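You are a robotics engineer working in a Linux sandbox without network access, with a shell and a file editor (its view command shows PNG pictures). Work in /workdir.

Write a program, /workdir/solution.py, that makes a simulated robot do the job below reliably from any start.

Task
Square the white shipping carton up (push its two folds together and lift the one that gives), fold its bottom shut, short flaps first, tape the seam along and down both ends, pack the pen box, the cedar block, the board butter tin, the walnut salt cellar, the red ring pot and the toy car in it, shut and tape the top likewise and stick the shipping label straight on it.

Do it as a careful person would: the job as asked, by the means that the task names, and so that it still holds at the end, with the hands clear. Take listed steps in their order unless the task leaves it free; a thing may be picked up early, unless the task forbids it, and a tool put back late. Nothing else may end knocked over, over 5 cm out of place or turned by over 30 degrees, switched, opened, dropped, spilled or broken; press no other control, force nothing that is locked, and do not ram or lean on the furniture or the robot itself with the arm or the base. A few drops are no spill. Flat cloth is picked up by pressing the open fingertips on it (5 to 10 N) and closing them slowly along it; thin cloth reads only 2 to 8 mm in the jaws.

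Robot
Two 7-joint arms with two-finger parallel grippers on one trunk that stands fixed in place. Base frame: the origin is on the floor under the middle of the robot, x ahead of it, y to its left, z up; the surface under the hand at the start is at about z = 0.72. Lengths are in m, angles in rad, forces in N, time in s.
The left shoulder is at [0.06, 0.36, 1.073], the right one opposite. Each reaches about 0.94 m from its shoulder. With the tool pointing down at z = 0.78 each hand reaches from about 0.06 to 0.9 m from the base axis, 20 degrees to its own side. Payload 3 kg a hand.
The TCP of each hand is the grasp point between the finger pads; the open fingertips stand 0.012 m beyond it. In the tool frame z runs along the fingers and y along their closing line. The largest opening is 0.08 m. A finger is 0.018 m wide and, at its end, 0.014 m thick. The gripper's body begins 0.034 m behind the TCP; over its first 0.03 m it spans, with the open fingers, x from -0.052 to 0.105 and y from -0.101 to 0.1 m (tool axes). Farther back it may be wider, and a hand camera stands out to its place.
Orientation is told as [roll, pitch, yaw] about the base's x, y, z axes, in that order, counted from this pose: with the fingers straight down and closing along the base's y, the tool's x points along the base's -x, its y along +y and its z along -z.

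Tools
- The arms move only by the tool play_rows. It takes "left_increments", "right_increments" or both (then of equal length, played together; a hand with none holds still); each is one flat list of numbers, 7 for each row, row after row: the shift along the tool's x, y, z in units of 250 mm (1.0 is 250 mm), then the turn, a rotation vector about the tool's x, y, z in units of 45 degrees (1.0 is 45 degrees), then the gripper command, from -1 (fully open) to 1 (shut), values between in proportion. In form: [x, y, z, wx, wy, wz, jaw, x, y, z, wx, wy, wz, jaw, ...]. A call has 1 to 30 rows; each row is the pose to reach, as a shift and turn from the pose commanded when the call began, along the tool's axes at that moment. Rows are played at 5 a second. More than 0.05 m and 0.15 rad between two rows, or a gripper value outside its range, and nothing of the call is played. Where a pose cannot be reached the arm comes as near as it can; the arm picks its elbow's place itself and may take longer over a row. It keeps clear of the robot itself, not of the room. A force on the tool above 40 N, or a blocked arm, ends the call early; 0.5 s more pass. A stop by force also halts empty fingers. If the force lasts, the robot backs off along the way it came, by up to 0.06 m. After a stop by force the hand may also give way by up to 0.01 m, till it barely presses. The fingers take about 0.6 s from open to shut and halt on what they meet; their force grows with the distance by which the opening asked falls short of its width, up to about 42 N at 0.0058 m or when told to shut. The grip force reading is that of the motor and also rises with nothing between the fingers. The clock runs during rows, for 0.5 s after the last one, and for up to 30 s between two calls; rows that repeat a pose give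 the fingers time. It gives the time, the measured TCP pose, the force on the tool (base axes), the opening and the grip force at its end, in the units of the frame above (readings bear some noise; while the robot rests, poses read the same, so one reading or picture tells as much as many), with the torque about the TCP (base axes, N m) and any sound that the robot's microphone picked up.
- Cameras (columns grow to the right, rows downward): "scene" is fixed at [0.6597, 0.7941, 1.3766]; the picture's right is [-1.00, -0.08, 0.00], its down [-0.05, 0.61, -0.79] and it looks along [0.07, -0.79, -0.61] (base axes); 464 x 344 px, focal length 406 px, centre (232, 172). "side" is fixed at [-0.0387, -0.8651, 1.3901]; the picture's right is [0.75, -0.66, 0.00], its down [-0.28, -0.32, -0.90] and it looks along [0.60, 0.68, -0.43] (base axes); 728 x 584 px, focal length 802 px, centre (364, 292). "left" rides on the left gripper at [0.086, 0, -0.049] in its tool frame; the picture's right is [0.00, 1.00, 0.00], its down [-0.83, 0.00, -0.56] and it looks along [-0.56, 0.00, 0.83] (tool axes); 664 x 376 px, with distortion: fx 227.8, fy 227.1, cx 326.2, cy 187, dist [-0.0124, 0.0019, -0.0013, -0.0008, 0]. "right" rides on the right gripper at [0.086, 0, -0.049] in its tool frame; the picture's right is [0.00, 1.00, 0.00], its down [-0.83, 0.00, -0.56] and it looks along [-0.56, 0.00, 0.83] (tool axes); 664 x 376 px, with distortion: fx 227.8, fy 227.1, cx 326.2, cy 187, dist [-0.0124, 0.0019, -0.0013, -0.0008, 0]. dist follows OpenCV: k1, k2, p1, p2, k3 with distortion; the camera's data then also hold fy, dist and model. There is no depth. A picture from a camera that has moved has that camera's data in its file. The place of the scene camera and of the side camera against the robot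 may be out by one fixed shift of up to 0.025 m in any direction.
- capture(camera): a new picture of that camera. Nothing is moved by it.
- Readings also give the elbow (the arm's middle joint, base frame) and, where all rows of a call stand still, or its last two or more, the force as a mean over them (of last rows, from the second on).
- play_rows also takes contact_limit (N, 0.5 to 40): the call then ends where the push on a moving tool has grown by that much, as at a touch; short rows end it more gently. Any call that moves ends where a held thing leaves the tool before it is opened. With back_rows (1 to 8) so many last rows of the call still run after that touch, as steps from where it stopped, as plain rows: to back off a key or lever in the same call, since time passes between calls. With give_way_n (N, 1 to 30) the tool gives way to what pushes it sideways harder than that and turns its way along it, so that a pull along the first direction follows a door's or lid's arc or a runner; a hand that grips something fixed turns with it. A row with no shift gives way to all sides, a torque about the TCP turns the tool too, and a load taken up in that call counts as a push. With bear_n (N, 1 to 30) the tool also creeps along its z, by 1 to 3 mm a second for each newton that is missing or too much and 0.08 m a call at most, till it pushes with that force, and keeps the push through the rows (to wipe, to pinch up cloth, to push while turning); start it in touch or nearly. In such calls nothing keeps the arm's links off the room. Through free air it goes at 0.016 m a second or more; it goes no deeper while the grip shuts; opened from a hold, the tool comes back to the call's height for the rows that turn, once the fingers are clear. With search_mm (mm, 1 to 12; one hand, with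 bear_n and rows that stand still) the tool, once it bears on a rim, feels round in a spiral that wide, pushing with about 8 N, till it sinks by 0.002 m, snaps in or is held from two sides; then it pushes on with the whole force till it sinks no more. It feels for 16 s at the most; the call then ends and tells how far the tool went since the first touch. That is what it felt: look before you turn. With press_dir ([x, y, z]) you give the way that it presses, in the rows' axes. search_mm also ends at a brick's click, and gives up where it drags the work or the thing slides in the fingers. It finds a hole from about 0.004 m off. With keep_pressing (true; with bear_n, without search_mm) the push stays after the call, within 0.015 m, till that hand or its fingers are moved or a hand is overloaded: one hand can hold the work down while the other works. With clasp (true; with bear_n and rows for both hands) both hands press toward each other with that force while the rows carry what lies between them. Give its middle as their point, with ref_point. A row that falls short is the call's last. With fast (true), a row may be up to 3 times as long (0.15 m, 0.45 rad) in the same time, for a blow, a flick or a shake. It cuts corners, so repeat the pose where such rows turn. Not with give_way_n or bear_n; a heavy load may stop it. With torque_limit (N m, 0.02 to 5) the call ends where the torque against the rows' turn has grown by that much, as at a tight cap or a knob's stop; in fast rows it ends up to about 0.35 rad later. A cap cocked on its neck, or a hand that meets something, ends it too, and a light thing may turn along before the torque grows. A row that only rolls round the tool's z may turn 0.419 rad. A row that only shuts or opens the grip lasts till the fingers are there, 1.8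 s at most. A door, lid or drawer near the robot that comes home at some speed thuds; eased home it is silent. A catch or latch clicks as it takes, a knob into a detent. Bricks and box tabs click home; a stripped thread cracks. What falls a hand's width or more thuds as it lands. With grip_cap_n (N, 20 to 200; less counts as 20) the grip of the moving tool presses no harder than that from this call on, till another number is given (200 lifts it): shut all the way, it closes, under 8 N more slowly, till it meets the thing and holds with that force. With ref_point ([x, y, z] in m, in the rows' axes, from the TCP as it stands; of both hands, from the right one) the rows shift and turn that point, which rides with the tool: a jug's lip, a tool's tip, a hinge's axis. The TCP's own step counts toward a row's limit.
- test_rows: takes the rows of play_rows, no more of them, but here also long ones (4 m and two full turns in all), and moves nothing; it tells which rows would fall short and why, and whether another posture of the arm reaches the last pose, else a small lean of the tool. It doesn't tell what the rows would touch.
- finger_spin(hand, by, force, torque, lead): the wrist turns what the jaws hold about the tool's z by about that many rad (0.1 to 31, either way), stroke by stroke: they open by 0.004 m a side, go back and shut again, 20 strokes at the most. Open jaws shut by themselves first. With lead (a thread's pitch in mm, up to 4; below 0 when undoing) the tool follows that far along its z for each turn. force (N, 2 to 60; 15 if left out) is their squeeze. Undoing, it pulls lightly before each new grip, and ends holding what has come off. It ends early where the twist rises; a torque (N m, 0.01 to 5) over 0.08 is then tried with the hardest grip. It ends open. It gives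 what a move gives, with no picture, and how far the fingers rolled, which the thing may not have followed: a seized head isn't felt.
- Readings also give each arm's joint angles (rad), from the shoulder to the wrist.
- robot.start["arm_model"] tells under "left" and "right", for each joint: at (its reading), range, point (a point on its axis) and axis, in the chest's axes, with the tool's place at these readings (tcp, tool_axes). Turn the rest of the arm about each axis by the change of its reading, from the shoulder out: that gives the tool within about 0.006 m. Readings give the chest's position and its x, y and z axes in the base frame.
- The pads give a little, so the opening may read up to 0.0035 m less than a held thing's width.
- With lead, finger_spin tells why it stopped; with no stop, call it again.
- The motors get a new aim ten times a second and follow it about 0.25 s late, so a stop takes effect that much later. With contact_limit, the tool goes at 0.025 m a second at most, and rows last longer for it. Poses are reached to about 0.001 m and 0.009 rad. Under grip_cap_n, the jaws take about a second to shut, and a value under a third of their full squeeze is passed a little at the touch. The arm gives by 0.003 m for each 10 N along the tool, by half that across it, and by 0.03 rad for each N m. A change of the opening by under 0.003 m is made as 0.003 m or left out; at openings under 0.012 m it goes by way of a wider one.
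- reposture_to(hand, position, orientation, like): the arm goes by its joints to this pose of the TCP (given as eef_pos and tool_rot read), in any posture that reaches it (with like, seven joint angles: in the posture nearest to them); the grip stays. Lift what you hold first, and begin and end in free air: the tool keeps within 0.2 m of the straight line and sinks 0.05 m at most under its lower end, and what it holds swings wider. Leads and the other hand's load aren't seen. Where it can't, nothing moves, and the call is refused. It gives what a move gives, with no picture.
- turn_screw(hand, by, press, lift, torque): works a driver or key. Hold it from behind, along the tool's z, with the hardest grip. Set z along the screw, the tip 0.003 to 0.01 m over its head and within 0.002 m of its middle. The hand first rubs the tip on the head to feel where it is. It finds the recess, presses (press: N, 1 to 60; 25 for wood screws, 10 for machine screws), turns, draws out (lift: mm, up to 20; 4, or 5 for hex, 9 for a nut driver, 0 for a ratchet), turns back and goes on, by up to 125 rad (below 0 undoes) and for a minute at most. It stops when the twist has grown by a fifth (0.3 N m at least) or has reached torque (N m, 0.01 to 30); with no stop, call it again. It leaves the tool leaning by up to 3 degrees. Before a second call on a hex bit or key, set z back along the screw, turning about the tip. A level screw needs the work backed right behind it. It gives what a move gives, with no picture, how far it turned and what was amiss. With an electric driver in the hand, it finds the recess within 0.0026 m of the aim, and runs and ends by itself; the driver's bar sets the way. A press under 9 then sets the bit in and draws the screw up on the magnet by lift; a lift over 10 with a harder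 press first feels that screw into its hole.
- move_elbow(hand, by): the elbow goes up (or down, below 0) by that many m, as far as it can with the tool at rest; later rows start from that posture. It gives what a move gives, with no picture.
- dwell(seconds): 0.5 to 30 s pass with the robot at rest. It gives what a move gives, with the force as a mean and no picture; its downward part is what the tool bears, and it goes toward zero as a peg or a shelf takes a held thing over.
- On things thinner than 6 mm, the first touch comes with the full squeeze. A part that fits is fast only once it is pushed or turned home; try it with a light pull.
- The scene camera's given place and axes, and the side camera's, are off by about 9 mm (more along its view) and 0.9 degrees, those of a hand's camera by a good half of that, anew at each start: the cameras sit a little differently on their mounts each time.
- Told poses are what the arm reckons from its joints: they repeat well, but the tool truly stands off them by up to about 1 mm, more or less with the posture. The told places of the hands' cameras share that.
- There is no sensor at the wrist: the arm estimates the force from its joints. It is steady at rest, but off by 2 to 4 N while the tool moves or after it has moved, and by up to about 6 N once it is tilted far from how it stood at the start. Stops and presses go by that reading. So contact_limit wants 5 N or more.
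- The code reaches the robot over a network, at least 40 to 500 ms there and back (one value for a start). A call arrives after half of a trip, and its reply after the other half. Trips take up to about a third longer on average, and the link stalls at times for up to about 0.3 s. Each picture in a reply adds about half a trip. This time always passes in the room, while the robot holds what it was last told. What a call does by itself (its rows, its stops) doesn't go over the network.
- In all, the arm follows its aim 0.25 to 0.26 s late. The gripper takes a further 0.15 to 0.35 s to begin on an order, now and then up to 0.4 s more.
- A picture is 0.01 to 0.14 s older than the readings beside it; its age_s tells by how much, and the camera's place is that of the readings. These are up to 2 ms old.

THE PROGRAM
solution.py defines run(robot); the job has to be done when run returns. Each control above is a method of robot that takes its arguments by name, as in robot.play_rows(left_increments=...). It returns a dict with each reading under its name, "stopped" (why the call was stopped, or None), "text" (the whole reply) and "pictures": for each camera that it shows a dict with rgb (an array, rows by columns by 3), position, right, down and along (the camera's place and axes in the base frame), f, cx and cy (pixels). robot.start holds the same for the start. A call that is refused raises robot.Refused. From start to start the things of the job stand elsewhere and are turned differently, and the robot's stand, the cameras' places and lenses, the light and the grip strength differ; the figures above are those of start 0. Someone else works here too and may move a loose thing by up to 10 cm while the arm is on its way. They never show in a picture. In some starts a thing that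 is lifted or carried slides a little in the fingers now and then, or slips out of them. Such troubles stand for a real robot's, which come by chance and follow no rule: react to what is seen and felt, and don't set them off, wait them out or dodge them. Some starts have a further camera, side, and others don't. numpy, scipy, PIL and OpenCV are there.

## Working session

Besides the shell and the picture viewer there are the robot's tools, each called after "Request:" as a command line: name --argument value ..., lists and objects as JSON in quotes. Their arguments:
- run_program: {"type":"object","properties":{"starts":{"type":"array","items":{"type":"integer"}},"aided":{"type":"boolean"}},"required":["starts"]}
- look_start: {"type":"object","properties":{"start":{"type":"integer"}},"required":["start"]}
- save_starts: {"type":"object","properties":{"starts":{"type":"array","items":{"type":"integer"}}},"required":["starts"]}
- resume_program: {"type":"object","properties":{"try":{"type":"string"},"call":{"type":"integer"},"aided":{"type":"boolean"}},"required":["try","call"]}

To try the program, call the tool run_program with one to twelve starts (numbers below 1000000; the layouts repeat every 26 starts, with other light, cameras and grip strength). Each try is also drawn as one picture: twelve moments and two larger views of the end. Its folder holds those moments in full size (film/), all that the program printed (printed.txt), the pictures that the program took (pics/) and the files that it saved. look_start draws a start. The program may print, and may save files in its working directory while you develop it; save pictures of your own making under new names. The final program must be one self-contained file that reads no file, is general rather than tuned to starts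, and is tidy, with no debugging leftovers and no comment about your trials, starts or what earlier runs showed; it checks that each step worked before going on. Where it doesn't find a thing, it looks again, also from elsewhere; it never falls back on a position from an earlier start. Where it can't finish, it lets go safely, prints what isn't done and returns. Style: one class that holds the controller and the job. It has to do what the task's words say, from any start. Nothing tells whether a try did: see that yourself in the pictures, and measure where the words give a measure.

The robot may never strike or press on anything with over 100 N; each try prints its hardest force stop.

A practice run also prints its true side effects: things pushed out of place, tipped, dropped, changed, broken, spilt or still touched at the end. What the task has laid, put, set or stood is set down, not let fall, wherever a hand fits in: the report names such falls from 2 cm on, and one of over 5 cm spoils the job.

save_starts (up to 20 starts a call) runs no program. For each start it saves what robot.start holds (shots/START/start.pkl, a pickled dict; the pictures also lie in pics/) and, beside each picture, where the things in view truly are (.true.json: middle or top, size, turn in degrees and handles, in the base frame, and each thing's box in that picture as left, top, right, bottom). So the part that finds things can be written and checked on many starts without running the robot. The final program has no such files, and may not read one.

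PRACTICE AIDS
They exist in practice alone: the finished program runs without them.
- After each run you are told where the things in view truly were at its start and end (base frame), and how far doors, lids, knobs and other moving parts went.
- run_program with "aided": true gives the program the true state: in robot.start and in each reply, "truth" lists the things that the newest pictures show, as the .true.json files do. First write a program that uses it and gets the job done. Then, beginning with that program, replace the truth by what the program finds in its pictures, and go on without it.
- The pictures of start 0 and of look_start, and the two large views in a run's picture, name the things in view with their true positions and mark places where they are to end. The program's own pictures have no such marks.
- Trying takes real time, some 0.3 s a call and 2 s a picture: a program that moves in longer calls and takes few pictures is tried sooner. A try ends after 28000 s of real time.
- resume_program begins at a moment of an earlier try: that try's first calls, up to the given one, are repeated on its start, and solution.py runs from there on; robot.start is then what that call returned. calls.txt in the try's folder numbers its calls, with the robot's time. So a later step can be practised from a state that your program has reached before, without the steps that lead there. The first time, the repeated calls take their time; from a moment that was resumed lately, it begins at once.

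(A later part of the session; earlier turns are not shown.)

```bash
cd /workdir; cat src/p0_head.py src/p1_motion.py
```

```text
"""Erect a flat shipping carton, tape its bottom, pack six goods, tape its top and label it.

Poses are 4 x 4 matrices in the base frame; lengths are in metres and angles in degrees.
A box frame lies on the table under the box's middle, with x along the seam.
"""
import itertools
import math
from collections import namedtuple
from contextlib import suppress
from functools import partial
from types import SimpleNamespace

import cv2
import numpy as np
from scipy.optimize import least_squares
from scipy.spatial.transform import Rotation

X, Y, Z = np.eye(3)
DOWN = np.diag([-1.0, 1.0, -1.0])
HANDS = ("left", "right")
SIDE = {"left": 1, "right": -1}
TABLE = 0.72
FINGERTIP = 0.012  # beyond the TCP
TRIES = 5  # for each step of the job

# The carton: hinge lines from its middle, flap length and board thickness.
HALF_LENGTH, HALF_WIDTH = 0.122, 0.087
LONG_HINGE, SHORT_HINGE, FLAP, BOARD = 0.051, 0.047, 0.086, 0.0035
FLAPS = [(0, -1), (1, 0), (0, 1), (-1, 0)]  # each is named by the way from the box's middle to its wall
BOTTOM_UP, UPRIGHT = 0.187, 2 * LONG_HINGE + BOARD / 2  # the deck: how high its upper hinges stand

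# Where the box stands while it is shut and taped (x, y, heading): the gun's whole path is in reach there.
WORKPLACE = (0.67, -0.078, -11)
LABEL_PLACE = (0.67, 0.0, 4)  # there the box leaves room for the hand at the label feeder
LABEL_LINE = 0.042  # of the label, beside the seam

FLOOR = 0.0075  # of the upright box, above the table
BOARD_SIZE, BOARD_TOP = (0.19, 0.31), 0.015  # of the order board

# The goods in packing order. Length, width, width where the jaws hold it, height and height of the grasp; the row
# across the box and the offset from the jaws toward that row's wall; then places along the seam: where the jaws set it
# down and where they get behind it, each with the hand's lean, and where it is pushed to.
Good = namedtuple("Good", "length width waist height grasp row offset down behind goal")
GOODS = {
    "pen box": Good(0.15, 0.04, 0.039, 0.024, 0.024, 1, -0.026, (-0.024, -9), (0.018, 0), -0.088),
    "cedar block": Good(0.07, 0.042, 0.042, 0.022, 0.02, 1, 0.008, (0.019, 1), (-0.026, -12), 0.094),
    "board butter tin": Good(0.054, 0.054, 0.053, 0.026, 0.025, 1, 0.004, (0.019, 1), (-0.03, -16), 0.048),
    "walnut salt cellar": Good(0.055, 0.055, 0.054, 0.035, 0.03, -1, 0.004, (0.019, 2), (-0.03, -16), 0.088),
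    "red ring pot": Good(0.042, 0.042, 0.041, 0.032, 0.022, -1, 0.004, (0.012, -2), None, 0.012),
    "toy car": Good(0.084, 0.041, 0.026, 0.032, 0.02, 1, 0.002, (-0.026, -12), None, -0.026),
}
SHOULDER = np.array([0.06, 0.36, 1.073])  # the left one
REACH = 0.84  # level from it, for taking a good
DRAWN_TO = 0.812  # the distance to which a good beyond that is dragged
SPARE_PLACES = [(0.70, 0.39), (0.795, 0.39), (0.605, 0.39)]  # on the table beside the order board

# Arm postures from which the two-handed moves stay clear of the joint limits.
POSTURES = {
    "ready": {"left": [0.2, 0.1, 0.1, 2.0, 0.0, 1.0, 0.3], "right": [0.2, 0.1, 0.1, 2.0, 0.0, 1.0, 0.3]},
    "hold flap": {"left": [0.66, 1.0, 0.32, 1.81, -2.25, 1.33, -0.44]},
    "clasp": {"left": [-0.1, 0.9, 0.5, 1.67, 1.2, 0.8, 0.2], "right": [-0.1, 0.8, 0.1, 1.7, 1.3, 1.2, 0.1]},
    "turn over": {"left": [0.1, 1.0, 0.2, 1.1, 1.0, 1.4, -2.1], "right": [-0.4, 0.4, 0.4, 2.2, 1.5, 0.9, -2.5]},
    "label": {"right": [-0.88, 0.89, 1.0, 1.85, -2.53, 0.47, 0.33]},
}

# Where the left hand looks at the flat carton from: target x and y, azimuth, slant, distance. The right mirrors it.
CALIBRATION_VIEWS = [(0.74, 0.16, 180, 32, 0.33), (0.74, 0.06, 135, 50, 0.37), (0.70, 0.06, 90, 42, 0.35),
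                     (0.68, 0.16, 135, 15, 0.34)]
CARTON_VIEWS = [(122, 48, 0.38), (100, 42, 0.36), (135, 52, 0.43)]  # for later looks: azimuth, slant, distance

# Colours as ranges of logarithms against the carton's white: lightness, red over green, green over blue.
TONES = {
    "red": [(-1.9, -0.15), (0.6, 1.7), (-0.1, 0.4)], "tape": [(-1.55, -0.05), (0.23, 0.6), (0.25, 0.9)],
    "green": [(-1.9, -0.45), (-0.7, -0.03), (0.0, 0.45)], "blue": [(-1.6, 0.1), (-0.7, -0.04), (-0.9, -0.16)],
    "yellow": [(-1.2, 0.4), (-0.02, 0.38), (0.5, 2.0)], "cedar": [(-1.65, 0.0), (0.32, 0.72), (0.03, 0.42)],
    "walnut": [(-1.8, -0.8), (0.15, 0.45), (0.05, 0.4)], "maple": [(-0.8, 0.6), (0.03, 0.25), (0.17, 0.39)],
    "paper": [(-0.5, 0.5), (-0.11, 0.11), (-0.13, 0.13)], "black": [(-1.9, -0.65), (-0.17, 0.07), (-0.22, 0.06)],
    "board": [(-1.2, 0.3), (0.07, 0.24), (0.19, 0.45)], "grey": [(-1.4, 0.4), (-0.08, 0.07), (-0.12, 0.12)],
}

# The solids by which a thing is known: colour (None if it only hides others), length, width (0 if round), middle,
# bottom and top.
SOLIDS = {
    "pen box": [("green", 0.148, 0.037, 0, 0, 0, 0.025)],
    "cedar block": [("cedar", 0.023, 0.041, 0.0235, 0, 0, 0.022), ("cedar", 0.023, 0.041, -0.0235, 0, 0, 0.022),
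                    (None, 0.024, 0.041, 0, 0, 0, 0.022)],
    "board butter tin": [("grey", 0.052, 0, 0, 0, 0, 0), (None, 0.054, 0, 0, 0, 0, 0.026),
                         ("yellow", 0.047, 0, 0, 0, 0.026, 0.026)],
    "walnut salt cellar": [("walnut", 0.051, 0, 0, 0, 0, 0.024), ("maple", 0.0545, 0, 0, 0, 0.024, 0.033)],
    "red ring pot": [("red", 0.04, 0, 0, 0, 0.004, 0.028)],
    "toy car": [("blue", 0.082, 0.025, 0, 0, 0.014, 0.018), ("blue", 0.041, 0.025, -0.0085, 0, 0.018, 0.032)],
    "order board": [("board", *BOARD_SIZE, 0, 0, BOARD_TOP, BOARD_TOP)],
    "tape gun": [(None, 0.125, 0.06, 0.0575, 0.017, 0, 0.003), ("red", 0.129, 0.018, -0.0545, 0, 0.015, 0.042),
                 ("red", 0.0735, 0, 0.071, 0.0265, 0.011, 0.011), ("tape", 0.108, 0, 0.072, 0.0265, 0.012, 0.054),
                 ("red", 0.0735, 0, 0.071, 0.0265, 0.053, 0.053)],
    "shipping label": [("black", 0.12, 0.118, 0, 0.026, 0, 0.074), ("paper", 0.076, 0.115, 0, 0, 0.0755, 0.0755)],
}
# By how much a thing can have tipped over about its length in a fall, if it then looks different.
TIPS = {"pen box": [90], "cedar block": [90], "board butter tin": [180], "walnut salt cellar": [90, 180],
        "red ring pot": [90], "toy car": [90, 180], "tape gun": [180]}
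Sighting = namedtuple("Sighting", "score pose tip")


class Trouble(Exception):
    """A step did not work."""


def unit(v):
    v = np.asarray(v, float)
    return v / np.linalg.norm(v)


def sin(deg):
    return np.sin(np.radians(deg))


def cos(deg):
    return np.cos(np.radians(deg))


def turn(axis, deg):
    return Rotation.from_rotvec(unit(axis) * math.radians(deg)).as_matrix()


def frame(p=(0, 0, 0), R=np.eye(3)):
    T = np.eye(4)
    T[:3, :3], T[:3, 3] = R, p
    return T


def on_table(x, y, yaw):
    return frame([x, y, TABLE], turn(Z, yaw))


def heading(T):
    return math.degrees(math.atan2(T[1, 0], T[0, 0]))


def wrap(deg, period=360):
    return (deg + period / 2) % period - period / 2


def shifted(T, d):
    return frame(T[:3, 3] + d, T[:3, :3])


def raised(T, h):
    return shifted(T, h * Z)


def apply(T, points):
    return np.asarray(points, float) @ T[:3, :3].T + T[:3, 3]


def aim(z, x):
    """The tool axes with the fingers along z and the camera toward x."""
    z = unit(z)
    y = unit(np.cross(z, x))
    return np.column_stack([np.cross(y, z), y, z])


def blend(A, B, t):
    w = Rotation.from_matrix(A[:3, :3].T @ B[:3, :3]).as_rotvec()
    return frame(A[:3, 3] + t * (B[:3, 3] - A[:3, 3]), A[:3, :3] @ Rotation.from_rotvec(w * t).as_matrix())


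def from_shoulder(T):
    return math.dist(T[:2, 3], SHOULDER[:2])


def outward(T):
    return unit((T[:3, 3] - SHOULDER) * [1, 1, 0])


def apart(A, B):
    """Distance and angle between two poses."""
    angle = Rotation.from_matrix(A[:3, :3].T @ B[:3, :3]).magnitude()
    return np.linalg.norm(A[:3, 3] - B[:3, 3]), math.degrees(angle)


HAND_CAMERA = frame([0.086, 0, -0.049], np.column_stack([Y, -unit([0.83, 0, 0.56]), unit([-0.56, 0, 0.83])]))
PARKED = {"left": frame([0.52, 0.28, 1.06], DOWN), "right": frame([0.52, -0.40, 1.06], DOWN)}


class CartonPacker:
    """The controller of both arms and the packing job."""

    def __init__(self, robot):
        self.robot = robot
        self.readings = dict(robot.start)
        self.aimed = {hand: self.pose(hand) for hand in HANDS}
        self.opening = dict.fromkeys(HANDS, 0.08)
        self.sounds = ""
        self.correction = {}  # of each hand camera's mount
        self.white = {}  # the carton's colour in each camera
        self.views = None  # the pictures of the carton, as long as nothing has been done to it since
        self.tube = None  # the lowest wall of the lying carton
        self.shear = 0  # the angle between its walls
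        self.box = None  # the standing carton
        self.deck = BOTTOM_UP
        self.flaps = dict.fromkeys(FLAPS, 0)  # how far the upper flaps lean in
        self.strips = 0  # of tape on the upper seam
        self.roller = None  # the tape gun's, in the right tool's frame
        self.gun_rest = None  # the grasp at which the gun was picked up
        self.board = None  # the order board
        self.tips = dict.fromkeys(SOLIDS, 0)  # as the things were last seen
        self.packed = set()
        self.wiped = False  # the label
        self.unload = None  # puts back what a hand holds
        self.tries = 0  # that the present step has had

    # ------------------------------------------------------------------ motion

    def call(self, control, **arguments):
        try:
            reply = getattr(self.robot, control)(**arguments)
        except self.robot.Refused as refusal:
            raise Trouble(f"{control} was refused: {refusal}") from refusal
        self.readings.update(reply)
        self.sounds += "".join(line for line in reply["text"].splitlines() if line.startswith("heard"))
        return reply

    def pose(self, hand):
        R = Rotation.from_euler("xyz", self.readings[hand + "_tool_rot"]).as_matrix() @ DOWN
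        return frame(self.readings[hand + "_eef_pos"], R)

    def force(self, hand):
        return np.array(self.readings[hand + "_wrist_force"])

    def gap(self, hand):
        return self.readings[hand + "_finger_gap"]

    def give(self, hand, point=(0, 0, 0)):
        """How far a point that rides with the tool is pushed from where it was told to go."""
        return apply(self.pose(hand), point) - apply(self.aimed[hand], point)

    def play(self, rows, **options):
        """Play rows of (pose, opening) for each hand. Returns why they ended early, or None."""
        count = len(next(iter(rows.values())))
        for first in range(0, count, 30):
            arguments = {}
            for hand, path in rows.items():
                start, numbers = np.linalg.inv(self.aimed[hand]), []
                for T, opening in path[first:first + 30]:
                    step = start @ T
                    numbers += [*(step[:3, 3] / 0.25), *(Rotation.from_matrix(step[:3, :3]).as_rotvec() * 4 / math.pi),
                                np.clip(1 - opening / 0.04, -1, 1)]
                    self.aimed[hand], self.opening[hand] = T, opening
                arguments[hand + "_increments"] = [float(n) for n in numbers]
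            stop = self.call("play_rows", **arguments, **options)["stopped"]
            for hand in rows:
                distance, angle = apart(self.aimed[hand], self.pose(hand))
                if distance > 0.006 + 0.0007 * np.linalg.norm(self.force(hand)) or angle > 9:
                    stop = stop or f"the {hand} hand fell short by {distance:.3f} m and {angle:.0f} degrees"
            if stop:
                self.aimed = {hand: self.pose(hand) for hand in HANDS}
                return stop
        return None

    def attempt(self, left=None, right=None, pace=0.045, twist=8.0, **options):
        """Take the hands in step through waypoints: each a pose, or a pose with the opening to have there."""
        ways = {hand: way if isinstance(way, list) else [way]
                for hand, way in zip(HANDS, (left, right)) if way is not None}
        rows = {hand: [(self.aimed[hand], self.opening[hand])] for hand in ways}
        for leg in range(max(map(len, ways.values()))):
            goals, count = {}, 1
            for hand, way in ways.items():
                goal = way[min(leg, len(way) - 1)]
                goals[hand] = goal if isinstance(goal, tuple) else (goal, rows[hand][-1][1])
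                distance, angle = apart(rows[hand][-1][0], goals[hand][0])
                count = max(count, math.ceil(distance / pace), math.ceil(angle / twist))
            for hand, (T, opening) in goals.items():
                T0, opening0 = rows[hand][-1]
                rows[hand] += [(blend(T0, T, t), opening0 + t * (opening - opening0))
                               for t in np.arange(1, count + 1) / count]
        return self.play({hand: path[1:] for hand, path in rows.items()}, **options)

    def move(self, left=None, right=None, **options):
        stop = self.attempt(left, right, **options)
        if stop:
            raise Trouble(stop)

    def travel(self, left=None, right=None, **options):
        """A move that begins in free air, where the hands stand just as they were told."""
        for hand, way in zip(HANDS, (left, right)):
            distance, angle = apart(self.aimed[hand], self.pose(hand))
            if way is not None and (distance > 0.0025 or angle > 2.5):
                self.aimed[hand] = self.pose(hand)
        self.move(left, right, **options)

    def grip(self, hand, opening, **options):
        """Ask for an opening and wait till the jaws have it or stand still. Returns their gap."""
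        for _ in range(4):
            before = self.gap(hand)
            self.play({hand: [(self.aimed[hand], opening)] * 2}, **options)
            if min(abs(self.gap(hand) - opening), abs(self.gap(hand) - before)) < 0.0025:
                break
        return self.gap(hand)

    def reposture(self, hand, T, posture):
        angles = Rotation.from_matrix(T[:3, :3] @ DOWN).as_euler("xyz")
        stop = self.call("reposture_to", hand=hand, position=T[:3, 3].tolist(), orientation=angles.tolist(),
                         like=POSTURES[posture][hand])["stopped"]
        self.aimed[hand] = self.pose(hand) if stop else T
        if stop:
            raise Trouble(stop)

    def lifted(self, hand, height=1.05):
        return raised(self.aimed[hand], max(0.0, height - self.aimed[hand][2, 3]))

    def rise(self, *hands, height=1.05):
        self.travel(**{hand: self.lifted(hand, height) for hand in hands})

    def park(self, *hands):
        """Straight up, then out of the other hand's way with open jaws."""
        self.travel(**{hand: [self.lifted(hand), (PARKED[hand], 0.08)] for hand in hands})

    def reset(self, *hands):
        """Park the hands with their arms in the usual posture."""
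        for hand in hands:
            stop = self.attempt(**{hand: self.lifted(hand)})
            if self.aimed[hand][2, 3] < 0.98:
                raise Trouble(stop)
            try:
                self.reposture(hand, PARKED[hand], "ready")
            except Trouble:
                self.attempt(**{hand: blend(self.aimed[hand], PARKED[hand], 0.25)})
                self.reposture(hand, PARKED[hand], "ready")

    def put_down(self, hand, rest, clearance=0.22):
        """Set what the hand holds down at this grasp, unless it is gone. Returns whether it was still there."""
        held = self.grip(hand, 0) > 0.008
        if held:
            over = raised(rest, clearance)
            self.move(**{hand: [self.lifted(hand, over[2, 3]), over, raised(rest, 0.02)]}, pace=0.03)
            self.attempt(**{hand: rest}, pace=0.004, contact_limit=10)
            self.grip(hand, self.gap(hand) + 0.024)
        self.unload = None
        self.attempt(**{hand: self.lifted(hand, rest[2, 3] + 0.05)}, pace=0.012)
        return held

    def let_go(self):
        """Put back what the hands hold, back them off along their fingers and park them."""
        if self.unload:
            self.unload()
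        self.attempt(**{hand: [(self.aimed[hand], min(0.08, self.gap(hand) + 0.01))] * 4
                        + [self.aimed[hand] @ frame(-0.03 * Z)] for hand in HANDS}, pace=0.01)
        self.reset(*HANDS)
```

```bash
cd /workdir; cat src/p2_vision.py src/p2z_fit.py
```

```text
    # ------------------------------------------------------------------ cameras

    def make_view(self, hand, picture):
        """An undistorted picture with its camera's pose, as told and as corrected."""
        K = np.array([[picture["f"], 0, picture["cx"]], [0, picture.get("fy", picture["f"]), picture["cy"]], [0, 0, 1]])
        rgb = np.ascontiguousarray(picture["rgb"], np.uint8)
        maps = cv2.initUndistortRectifyMap(K, np.array(picture.get("dist", [0] * 5), float), None, K,
                                           rgb.shape[1::-1], cv2.CV_32FC1)
        axes = np.column_stack([picture["right"], picture["down"], picture["along"]])
        told = frame(picture["position"], Rotation.from_matrix(axes).as_matrix())
        rgb = cv2.remap(rgb, *maps, cv2.INTER_CUBIC, borderMode=cv2.BORDER_REPLICATE)
        r, g, b = np.log(rgb.astype(np.float32) + 12).transpose(2, 0, 1)
        return SimpleNamespace(rgb=rgb, tones=np.dstack([(r + g + b) / 3, r - g, g - b]), slopes={}, K=K, hand=hand,
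                               told=told, pose=told @ self.correction[hand], clear=self.clear_part(K, rgb.shape[:2]))

    @staticmethod
    def clear_part(K, shape):
        """1 where neither the open fingers nor the border spoil a hand camera's picture."""
        clear = np.pad(np.ones((shape[0] - 8, shape[1] - 8), np.float32), 4)
        for side in (1, -1):
            corners = [[x, side * y, z] for z, wide, thick in ((0.016, 0.014, 0.059), (-0.03, 0.02, 0.072))
                       for x in (-wide, wide) for y in (0.035, thick)]
            local = apply(np.linalg.inv(HAND_CAMERA), corners)
            cv2.fillConvexPoly(clear, cv2.convexHull(((local / local[:, 2:]) @ K.T)[:, :2].astype(np.int32)), 0)
        return clear

    def capture(self, hand):
        return self.make_view(hand, self.call("capture", camera=hand)["pictures"][hand])

    def look(self, *hands):
        """Let the hands come to rest and take a picture with each."""
        self.play({hand: [(self.aimed[hand], self.opening[hand])] for hand in hands})
        return [self.capture(hand) for hand in hands]

    @staticmethod
    def viewpoint(target, azimuth, slant, distance):
        """The tool pose whose camera looks at the target from that azimuth and slant from the vertical."""
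        out = turn(Z, azimuth) @ X
        along, right = -(out * sin(slant) + Z * cos(slant)), np.cross(out, Z)
        camera = frame(np.asarray(target) - distance * along, np.column_stack([right, np.cross(along, right), along]))
        return camera @ np.linalg.inv(HAND_CAMERA)

    # ------------------------------------------------------------------ fitting outlines to pictures
    # An outline is a function of parameters (x, y, heading, ...) and of the camera's place. It gives points on a
    # thing's edges, the edges' directions, the directions into their faces and which points are in sight.

    @staticmethod
    def project(view, points):
        local = (points - view.pose[:3, 3]) @ view.pose[:3, :3]
        return (local / np.maximum(local[..., 2:], 1e-3)) @ view.K.T[:, :2]

    @staticmethod
    def sample(image, pixels):
        """The image at these pixels, zero outside it."""
        flat = pixels.reshape(-1, 2).astype(np.float32)
        flat = np.pad(flat, ((0, 4096 - len(flat) % 4096), (0, 0))).reshape(-1, 4096, 2)
        values = cv2.remap(image, flat[..., 0], flat[..., 1], cv2.INTER_LINEAR)
        return values.reshape(-1, *image.shape[2:])[:pixels.size // 2].reshape(pixels.shape[:-1] + image.shape[2:])

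    @staticmethod
    def slopes(view, blur):
        """Gradients of brightness and of two colour contrasts, across and down the picture."""
        if blur not in view.slopes:
            tones = cv2.GaussianBlur(view.tones @ np.float32([[1, 0, 0], [0, 1.5, 1.5], [0, 1.5, 0]]), (0, 0), blur)
            view.slopes[blur] = [cv2.Sobel(tones, -1, dx, 1 - dx) * view.clear[..., None] * (0.3 + 0.25 * blur) / 2
                                 for dx in (1, 0)]
        return view.slopes[blur]

    def normals(self, view, points, along, inward):
        """Pixels of edge points, and the edges' outward normals in the picture."""
        pixels = self.project(view, points)
        normal = (self.project(view, points + 0.001 * along) - pixels)[..., ::-1] * [1, -1]
        normal /= np.linalg.norm(normal, axis=-1, keepdims=True) + 1e-9
        inside = np.sum((self.project(view, points + 0.001 * inward) - pixels) * normal, -1, keepdims=True)
        return pixels, np.where(inside > 0, -normal, normal)

    def contrast(self, view, blur, pixels, normal):
        """How plain an edge with that normal is at these pixels; one that is brighter inside counts more."""
        gx, gy = (self.sample(slope, pixels) for slope in self.slopes(view, blur))
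        across = gx * normal[..., :1] + gy * normal[..., 1:]
        along = gx * normal[..., 1:] - gy * normal[..., :1]
        across[..., 0] *= np.where(across[..., 0] > 0, 0.6, 1)
        return np.maximum(np.linalg.norm(across, axis=-1) - np.linalg.norm(along, axis=-1), 0)

    def in_sight(self, view, outline, p):
        points, along, inward, visible = outline(p, view.pose[:3, 3])
        index = np.flatnonzero(visible & (self.sample(view.clear, self.project(view, points)) > 0.99))
        return index, points[index], along[index], inward[index]

    def search(self, views, outline, p, shift, swing, step=0.004):
        """The best of all shifts and turns of an outline on the table, as parameters."""
        moves = np.array(list(itertools.product(np.arange(-shift, shift + step / 2, step), repeat=2)))
        turns = np.arange(-swing, swing + 1, 2.0)
        scores, middle = np.zeros((len(turns), len(moves))), np.r_[p[:2], 0]
        for view in views:
            edges = self.in_sight(view, outline, p)[1:]
            points, along, inward = (part[::1 + len(part) // 130] for part in edges)
            for k, angle in enumerate(turns):
                R = turn(Z, angle)
                turned = (points - middle) @ R.T + middle
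                normal = self.normals(view, turned, along @ R.T, inward @ R.T)[1]
                pixels = self.project(view, turned + np.pad(moves, ((0, 0), (0, 1)))[:, None]).astype(np.float32)
                scores[k] += np.tanh(self.contrast(view, 1.8, pixels, normal.astype(np.float32)) / 0.12).sum(1)
        k, m = np.unravel_index(scores.argmax(), scores.shape)
        return np.r_[p[:2] + moves[m], p[2] + turns[k], p[3:]]

    def scan(self, views, outline, p, index, values):
        """The parameters with the best of these values in one place."""
        def score(value):
            total = 0
            for view in views:
                edges = self.in_sight(view, outline, np.r_[p[:index], value, p[index + 1:]])[1:]
                total += np.sum(np.tanh(self.contrast(view, 1.2, *self.normals(view, *edges)) / 0.12) - 0.35)
            return total

        return np.r_[p[:index], max(values, key=score), p[index + 1:]]

    def snap(self, view, outline, p, reach):
        """For each edge point in sight: the nearest plain edge in the picture, its normal and a weight."""
        index, *edges = self.in_sight(view, outline, p)
        pixels, normal = self.normals(view, *edges)
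        steps = np.arange(-reach, reach + 0.1, 0.25)
        probes = (pixels[:, None, None] + steps[:, None, None] * normal[:, None, None]
                  + np.array([-2.0, 0, 2])[:, None] * (normal[:, None, None, ::-1] * [1, -1]))
        strength = self.contrast(view, 0.8, probes, normal[:, None, None]).mean(2)
        best = (strength * (1 - 0.5 * (steps / reach) ** 2)).argmax(1)
        weight = np.tanh(strength[np.arange(len(best)), best] / 0.1) * (np.abs(steps[best]) < reach - 0.2)
        return index, pixels + steps[best, None] * normal, normal, weight

    def misses(self, view, outline, p, snapped):
        index, targets, normal, weight = snapped
        return weight * np.sum((self.project(view, outline(p, view.pose[:3, 3])[0][index]) - targets) * normal, 1)

    def refine(self, views, outline, p, slack, reaches=(4, 3, 2, 2)):
        """Pull an outline onto the pictures' edges. Returns its parameters and the share of it that was seen."""
        for reach in reaches:
            snapped, start = [self.snap(view, outline, p, reach) for view in views], p
            p = least_squares(lambda q: np.concatenate([self.misses(view, outline, q, edges) for view, edges
                                                        in zip(views, snapped)] + [(q - start) / slack]),
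                              p, loss="soft_l1", f_scale=0.4, x_scale=slack, max_nfev=8).x
        return p, np.mean([self.share_seen(view, outline, p, edges) for view, edges in zip(views, snapped)])

    def share_seen(self, view, outline, p, snapped):
        weight = snapped[3]
        return np.sum((weight > 0.4) & (np.abs(self.misses(view, outline, p, snapped)) < weight)) / max(len(weight), 20)

    # ------------------------------------------------------------------ seeing the carton

    @staticmethod
    def carton_outline(T, shear, upper, lower, eye):
        """The edges of the carton's twelve panels; the flap angles follow the order of FLAPS."""
        side = 0.085 * np.array([cos(shear), sin(shear), 0])
        corners = [-0.12 * X - side, 0.12 * X - side, 0.12 * X + side, -0.12 * X + side]
        panels, drawn = [], []
        for k in range(4):
            span, hinge = corners[(k + 1) % 4] - corners[k], (SHORT_HINGE if k % 2 else LONG_HINGE) * Z
            way = unit(span)
            out = np.array([way[1], -way[0], 0])
            start = corners[k] + out * BOARD / 2
            panels.append([start - hinge, span, 2 * hinge])
            drawn.append([lower > 25, upper[k] > 25, abs(shear - 90) < 70 or k % 2 == 0, abs(shear - 90) < 70 or k % 2 == 1])
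            for up, angle in ((1, upper[k]), (-1, lower)):
                panels.append([start + up * hinge + 0.003 * way, span - 0.006 * way,
                               FLAP * (up * Z * cos(angle) - out * sin(angle))])
                drawn.append([False, True, True, True])
        origin, a, b = (np.array(panels) @ T[:3, :3].T).transpose(1, 0, 2)
        origin = origin + T[:3, 3]
        normal = np.cross(a, b)
        normal /= np.linalg.norm(normal, axis=1, keepdims=True)
        height = np.sum((eye - origin) * normal, 1)
        face = origin + normal * np.sign(height)[:, None] * BOARD / 2
        long, short = np.linspace(0.06, 0.94, 12), np.linspace(0.12, 0.88, 6)
        s = np.r_[long, long, 0 * short, 0 * short + 1]
        t = np.r_[0 * long, 0 * long + 1, short, short]
        edge = np.repeat(range(4), [12, 12, 6, 6])
        points = (face[:, None] + s[:, None] * a[:, None] + t[:, None] * b[:, None]).reshape(-1, 3)
        along = np.stack([a, a, b, b], 1)[:, edge].reshape(-1, 3)
        inward = np.stack([b, -b, a, -a], 1)[:, edge].reshape(-1, 3)
        rays = points - eye
        with np.errstate(divide="ignore", invalid="ignore"):
            depth = -height / (rays @ normal.T)
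            hits = eye + depth[..., None] * rays[:, None] - origin
        hidden = (depth > 0) & (depth < 0.999) & (np.repeat(range(12), len(s))[:, None] != np.arange(12))
        for axis in (a, b):
            hidden &= np.abs(np.sum(hits * axis, 2) / np.sum(axis * axis, 1) - 0.5) < 0.53
        facing = np.abs(height) > 0.12 * np.linalg.norm(eye - origin, axis=1)
        visible = (np.array(drawn)[:, edge] & facing[:, None]).ravel() & ~hidden.any(1)
        return points, along, inward, visible

    def lying_outline(self, p, eye):
        """The carton on its lowest wall: that wall's middle and heading, and how far the tube is open."""
        middle = [0, -0.085 * cos(p[3]), BOARD + 0.085 * sin(p[3])]
        T = on_table(*p[:3]) @ frame(middle, np.column_stack([-Y, Z, -X]))
        return self.carton_outline(T, p[3], [0] * 4, 0, eye)

    def standing_outline(self, p, eye):
        """The standing box: its middle and heading, its corner angle and its four upper flaps."""
        T = raised(on_table(*p[:3]), self.deck - LONG_HINGE)
        return self.carton_outline(T, p[3], p[4:], 0 if self.deck == BOTTOM_UP else 90, eye)

    def taped_outline(self, p, eye):
        """The shut box, whose seam the tape hides: its middle and heading."""
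        points, along, inward, visible = self.standing_outline(np.r_[p, [90] * 5], eye)
        return points, along, inward, visible & (np.abs(apply(np.linalg.inv(on_table(*p)), points)[:, 1]) > 0.025)

    def fit_carton(self, views, outline, p, angles, slack):
        """Fit the carton near where it is expected, else anywhere around; angles lists the values to try."""
        for shift, swing, step in ((0.024, 6, 0.004), (0.12, 46, 0.006)):
            q = self.search(views, outline, p, shift, swing, step)
            for _ in range(2):
                q = self.refine(views, outline, q, np.r_[slack[:3], np.full(len(p) - 3, 0.5)], (5, 4))[0]
                for index, values in angles.items():
                    q = self.scan(views, outline, q, index, values)
            q, share = self.refine(views, outline, q, slack)
            if share > 0.5:
                return q
        raise Trouble("the carton cannot be seen")

    def see_tube(self, views):
        p = np.r_[self.tube[:2, 3], heading(self.tube), self.shear]
        p = self.fit_carton(views, self.lying_outline, p, {3: np.arange(0, 110, 2)}, np.array([0.01, 0.01, 3, 5]))
        self.tube, self.shear = on_table(*p[:3]), p[3]

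    def see_box(self, views):
        p = np.r_[self.box[:2, 3], heading(self.box), 90, [self.flaps[flap] for flap in FLAPS]]
        slack = np.array([0.01, 0.01, 3] + [5] * 5)
        if self.strips:
            p = self.fit_carton(views, self.taped_outline, p[:3], {}, slack[:3])
        else:
            angles = {3: np.arange(80, 101, 2), **{index: np.arange(-12, 100, 3) for index in (4, 6, 5, 7)}}
            p = self.fit_carton(views, self.standing_outline, p, angles, slack)
            self.flaps = dict(zip(FLAPS, p[4:]))
        self.box = on_table(*p[:3])

    def find_carton(self):
        """Look at the carton with both hands' cameras, if need be from other places. Returns the views."""
        if self.tube is None:
            return self.calibrate()
        if self.box is None:
            see, target = self.see_tube, apply(self.tube, [0, -0.085 * cos(self.shear), 0.14 * sin(self.shear)])
        else:
            see, target = self.see_box, apply(self.box, (self.deck - 0.01) * Z)
        for azimuth, slant, distance in CARTON_VIEWS:
            self.rise(*HANDS)
            self.travel(**{hand: (self.viewpoint(target, side * azimuth, slant, distance), 0.08)
                           for hand, side in SIDE.items()})
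            views = self.look(*HANDS)
            with suppress(Trouble):
                see(views)
                return views
        raise Trouble("the carton cannot be found")

    def calibrate(self):
        """Look at the flat carton from several sides and fit its place and the cameras' mounts to all views."""
        self.correction, views = {hand: np.eye(4) for hand in HANDS}, []
        self.rise(*HANDS, height=1.0)
        for x, y, azimuth, slant, distance in CALIBRATION_VIEWS:
            self.travel(**{hand: self.viewpoint([x, side * y - 0.11, TABLE], side * azimuth, slant,
                                                distance + 0.015 * self.tries) for hand, side in SIDE.items()})
            views += self.look(*HANDS)
        self.fit_mounts(views)
        return views

    def fit_mounts(self, views):
        def mount(q):
            for hand, offset in zip(HANDS, q[4:].reshape(2, 6)):
                self.correction[hand] = frame(offset[:3], Rotation.from_rotvec(offset[3:]).as_matrix())
            for view in views:
                view.pose = view.told @ self.correction[view.hand]

        def misses(q):
            mount(q)
            return np.concatenate([self.misses(view, outline, q[:4], edges) for view, edges in zip(views, snapped)]
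                                  + [50 * q[4:]])

        outline = self.lying_outline
        p = self.search(views[2:4], outline, np.array([0.72, -0.04, 0, 2]), 0.12 + 0.02 * self.tries,
                        24 + 6 * self.tries, 0.006)
        snapped = [self.snap(view, outline, self.refine([view], outline, self.search([view], outline, p, 0.015, 2, 0.003),
                                                        [0.01, 0.01, 3, 0.1])[0], 4) for view in views]
        q = np.r_[p, np.zeros(12)]
        for reach in (4, 3, 2, 2):
            q = least_squares(misses, q, loss="cauchy", f_scale=0.5, x_scale=[0.01, 0.01, 1, 1] + [0.01] * 12,
                              max_nfev=8).x
            mount(q)
            snapped = [self.snap(view, outline, q[:4], reach) for view in views]
        if min(self.share_seen(view, outline, q[:4], edges) for view, edges in zip(views, snapped)) < 0.65:
            raise Trouble("the flat carton cannot be seen")
        self.tube, self.shear = on_table(*q[:3]), q[3]
        card = apply(self.tube, list(itertools.product(np.linspace(-0.12, 0.12, 9), np.linspace(-0.27, 0.1, 13), [0.008])))
        for hand in HANDS:
            self.white[hand] = np.median(np.concatenate([
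                self.sample(view.tones, pixels)[self.sample(view.clear, pixels) > 0.99]
                for view in views if view.hand == hand for pixels in [self.project(view, card)]]), 0)

    # ------------------------------------------------------------------ seeing things by their colours

    @staticmethod
    def likeness(tones, colour):
        low, high = np.transpose(TONES[colour])
        inside = np.minimum(tones - low, high - tones) / [0.3, 0.07, 0.09]
        return np.prod(np.clip(0.5 + inside, 0, 1), -1).astype(np.float32)

    @staticmethod
    def edge_directions(image, step, faint):
        """Cosine and sine of twice the edges' angles, fading where the change over a millimetre is faint."""
        smooth = cv2.GaussianBlur(np.float32(image), (0, 0), 0.0012 / step)
        gx, gy = (np.atleast_3d(cv2.Sobel(smooth, -1, dx, 1 - dx)) / (8000 * step) for dx in (1, 0))
        xx, yy, xy = (gx * gx).sum(2), (gy * gy).sum(2), (gx * gy).sum(2)
        return np.dstack([xx - yy, 2 * xy]) / (xx + yy + faint ** 2)[..., None]

    @staticmethod
    def hulls(name, tip):
        """The colour and the corners of each solid of a thing that lies tipped over by that angle."""
        hulls = []
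        for colour, length, width, u, v, low, high in SOLIDS[name]:
            rim = ([(a * length / 2, b * width / 2) for a in (1, -1) for b in (1, -1)] if width
                   else [(cos(a) * length / 2, sin(a) * length / 2) for a in range(0, 360, 15)])
            hulls.append((colour, np.array([[u + a, v + b, z] for a, b in rim for z in (low, high)])))
        top = max(corners[:, 2].max() for _, corners in hulls)
        middle = GOODS[name].width / 2 if tip == 90 else top / 2
        return [(colour, (corners - top / 2 * Z) @ turn(X, tip).T + middle * Z) for colour, corners in hulls]

    @staticmethod
    def paint(view, hulls, T, level, step, size):
        """The colour and mask of each solid of a thing at T, as the camera sees it cast on a level plane; the
        highest comes last, and of equal ones the nearest."""
        eye, canvas = view.pose[:3, 3], np.zeros((2 * size + 1,) * 2, np.uint8)
        solids = sorted(((colour, apply(T, corners) - eye) for colour, corners in hulls),
                        key=lambda solid: -np.linalg.norm(solid[1].mean(0) * [1, 1, 10]))
        for k, (_, rays) in enumerate(solids):
            cast = (eye + rays * (level - eye[2]) / rays[:, 2:] - T[:3, 3])[:, 1::-1] / step + size
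            cv2.fillConvexPoly(canvas, cv2.convexHull(np.round(cast * 16).astype(np.int32)), k + 1, cv2.LINE_8, 4)
        return [(colour, (canvas == k + 1).astype(np.float32)) for k, (colour, _) in enumerate(solids)]

    def match(self, view, name, tip, T, reach, turns, step):
        """The shift and turn of a thing from T at which its colours fit the picture best."""
        hulls, is_round = self.hulls(name, tip), not any(solid[2] for solid in SOLIDS[name])
        level = T[2, 3] + np.mean([corners[:, 2].mean() for _, corners in hulls])
        size = int((max(np.hypot(*corners.T[:2]).max() + np.ptp(corners[:, 2]) for _, corners in hulls) + 0.02) / step)
        steps = int(reach / step)
        grid = np.mgrid[-size - steps:size + steps + 1, -size - steps:size + steps + 1].transpose(1, 2, 0) * step
        pixels = self.project(view, np.dstack([T[:2, 3] + grid, np.full(grid.shape[:2], level)]))
        tones, clear = self.sample(view.tones, pixels) - self.white[view.hand], self.sample(view.clear, pixels)
        likeness = {colour: clear * self.likeness(tones, colour) for colour, _ in hulls if colour}
        edges = self.edge_directions(tones * [1, 2, 2], step, 0.015) * clear[..., None]
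        best = Sighting(-1, T, tip)
        for angle in [0] if is_round and tip != 90 else turns:
            turned = frame(T[:3, 3], turn(Z, angle) @ T[:3, :3])
            masks, fits = self.paint(view, hulls, turned, level, step, size), []
            for colour in likeness:
                mask = sum(mask for shown, mask in masks if shown == colour)
                core, halo = (cv2.GaussianBlur(mask, (0, 0), blur / step) for blur in (0.0015, 0.006))
                kernel = core - 0.7 * halo
                if mask.sum() * step ** 2 > 0.00005:
                    fits.append(cv2.matchTemplate(likeness[colour], kernel / np.sum(kernel * mask), cv2.TM_CCORR))
            score = np.mean(fits, 0) * (0.9 if tip else 1)
            if is_round:  # it has to show its rim as well, or on its side its outline
                rim = self.edge_directions(sum(mask for _, mask in masks[0 if tip == 90 else -1:]), step, 1)
                score *= np.maximum(cv2.matchTemplate(edges, rim / np.linalg.norm(rim, axis=2).sum(), cv2.TM_CCORR), 0)
            i, j = np.unravel_index(score.argmax(), score.shape)
            if score[i, j] > best.score:
                best = Sighting(score[i, j], shifted(turned, step * np.array([i - steps, j - steps, 0])), tip)
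        return best

    def coverage(self, view, colour, points):
        """The share of these points that has that colour, over the last axis of points."""
        pixels = self.project(view, points)
        likeness = self.likeness(self.sample(view.tones, pixels) - self.white[view.hand], colour)
        return np.mean(likeness * self.sample(view.clear, pixels), -1)

    def spot(self, view, name, near, reach):
        """The best sighting of a thing within reach of a pose. After a mishap a good may have tipped over."""
        sightings = []
        for tip in [0] + (TIPS.get(name, []) if self.tries or name not in GOODS else []):
            match = partial(self.match, view, name, tip)
            T = match(frame([*near[:2, 3], TABLE + BOARD_TOP * (name in GOODS)], near[:3, :3]), reach,
                      np.arange(0, 360, 10), 0.003).pose
            if name in GOODS and any(2 * np.abs(apply(np.linalg.inv(self.board), T[:3, 3])[:2]) > BOARD_SIZE):
                T = raised(T, -BOARD_TOP)
            T = match(T, 0.02, np.arange(-8, 9, 4), 0.0015).pose
            sightings.append(match(T, 0.004, np.arange(-3, 3.1, 0.75), 0.0007))
        return max(sightings, key=lambda sighting: sighting.score)

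    def sight(self, hand, names, lookouts):
        """The poses of things, of which the first has to be found. Looks from one lookout after the other till all
        are plainly seen; each lookout is a tool pose with the middle of what it covers."""
        best = dict.fromkeys(names, Sighting(0.4, None, 0))
        for lookout, area in lookouts:
            wanted = [name for name in names if best[name].score < 0.55]
            if wanted:
                self.travel(**{hand: [self.lifted(hand, 0.97), (lookout, 0.08)]})
                view = self.look(hand)[0]
                best.update({name: max(best[name], self.spot(view, name, area, 0.24), key=lambda found: found.score)
                             for name in wanted})
        if best[names[0]].pose is None:
            raise Trouble(f"the {names[0]} cannot be found")
        self.tips.update({name: found.tip for name, found in best.items()})
        return {name: found.pose for name, found in best.items() if found.pose is not None}

    def home_in(self, hand, name, T, hover):
        """Look at a thing from its hover pose till two looks agree."""
        for _ in range(3):
            self.travel(**{hand: [raised(hover(T), max(0.0, self.aimed[hand][2, 3] - hover(T)[2, 3])), hover(T)]})
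            before = T
            score, T, self.tips[name] = self.spot(self.look(hand)[0], name, before, 0.06)
            if score < 0.35:
                break
            if np.linalg.norm(T[:2, 3] - before[:2, 3]) < 0.012:
                return T
        raise Trouble(f"the {name} is not where it was seen")
```

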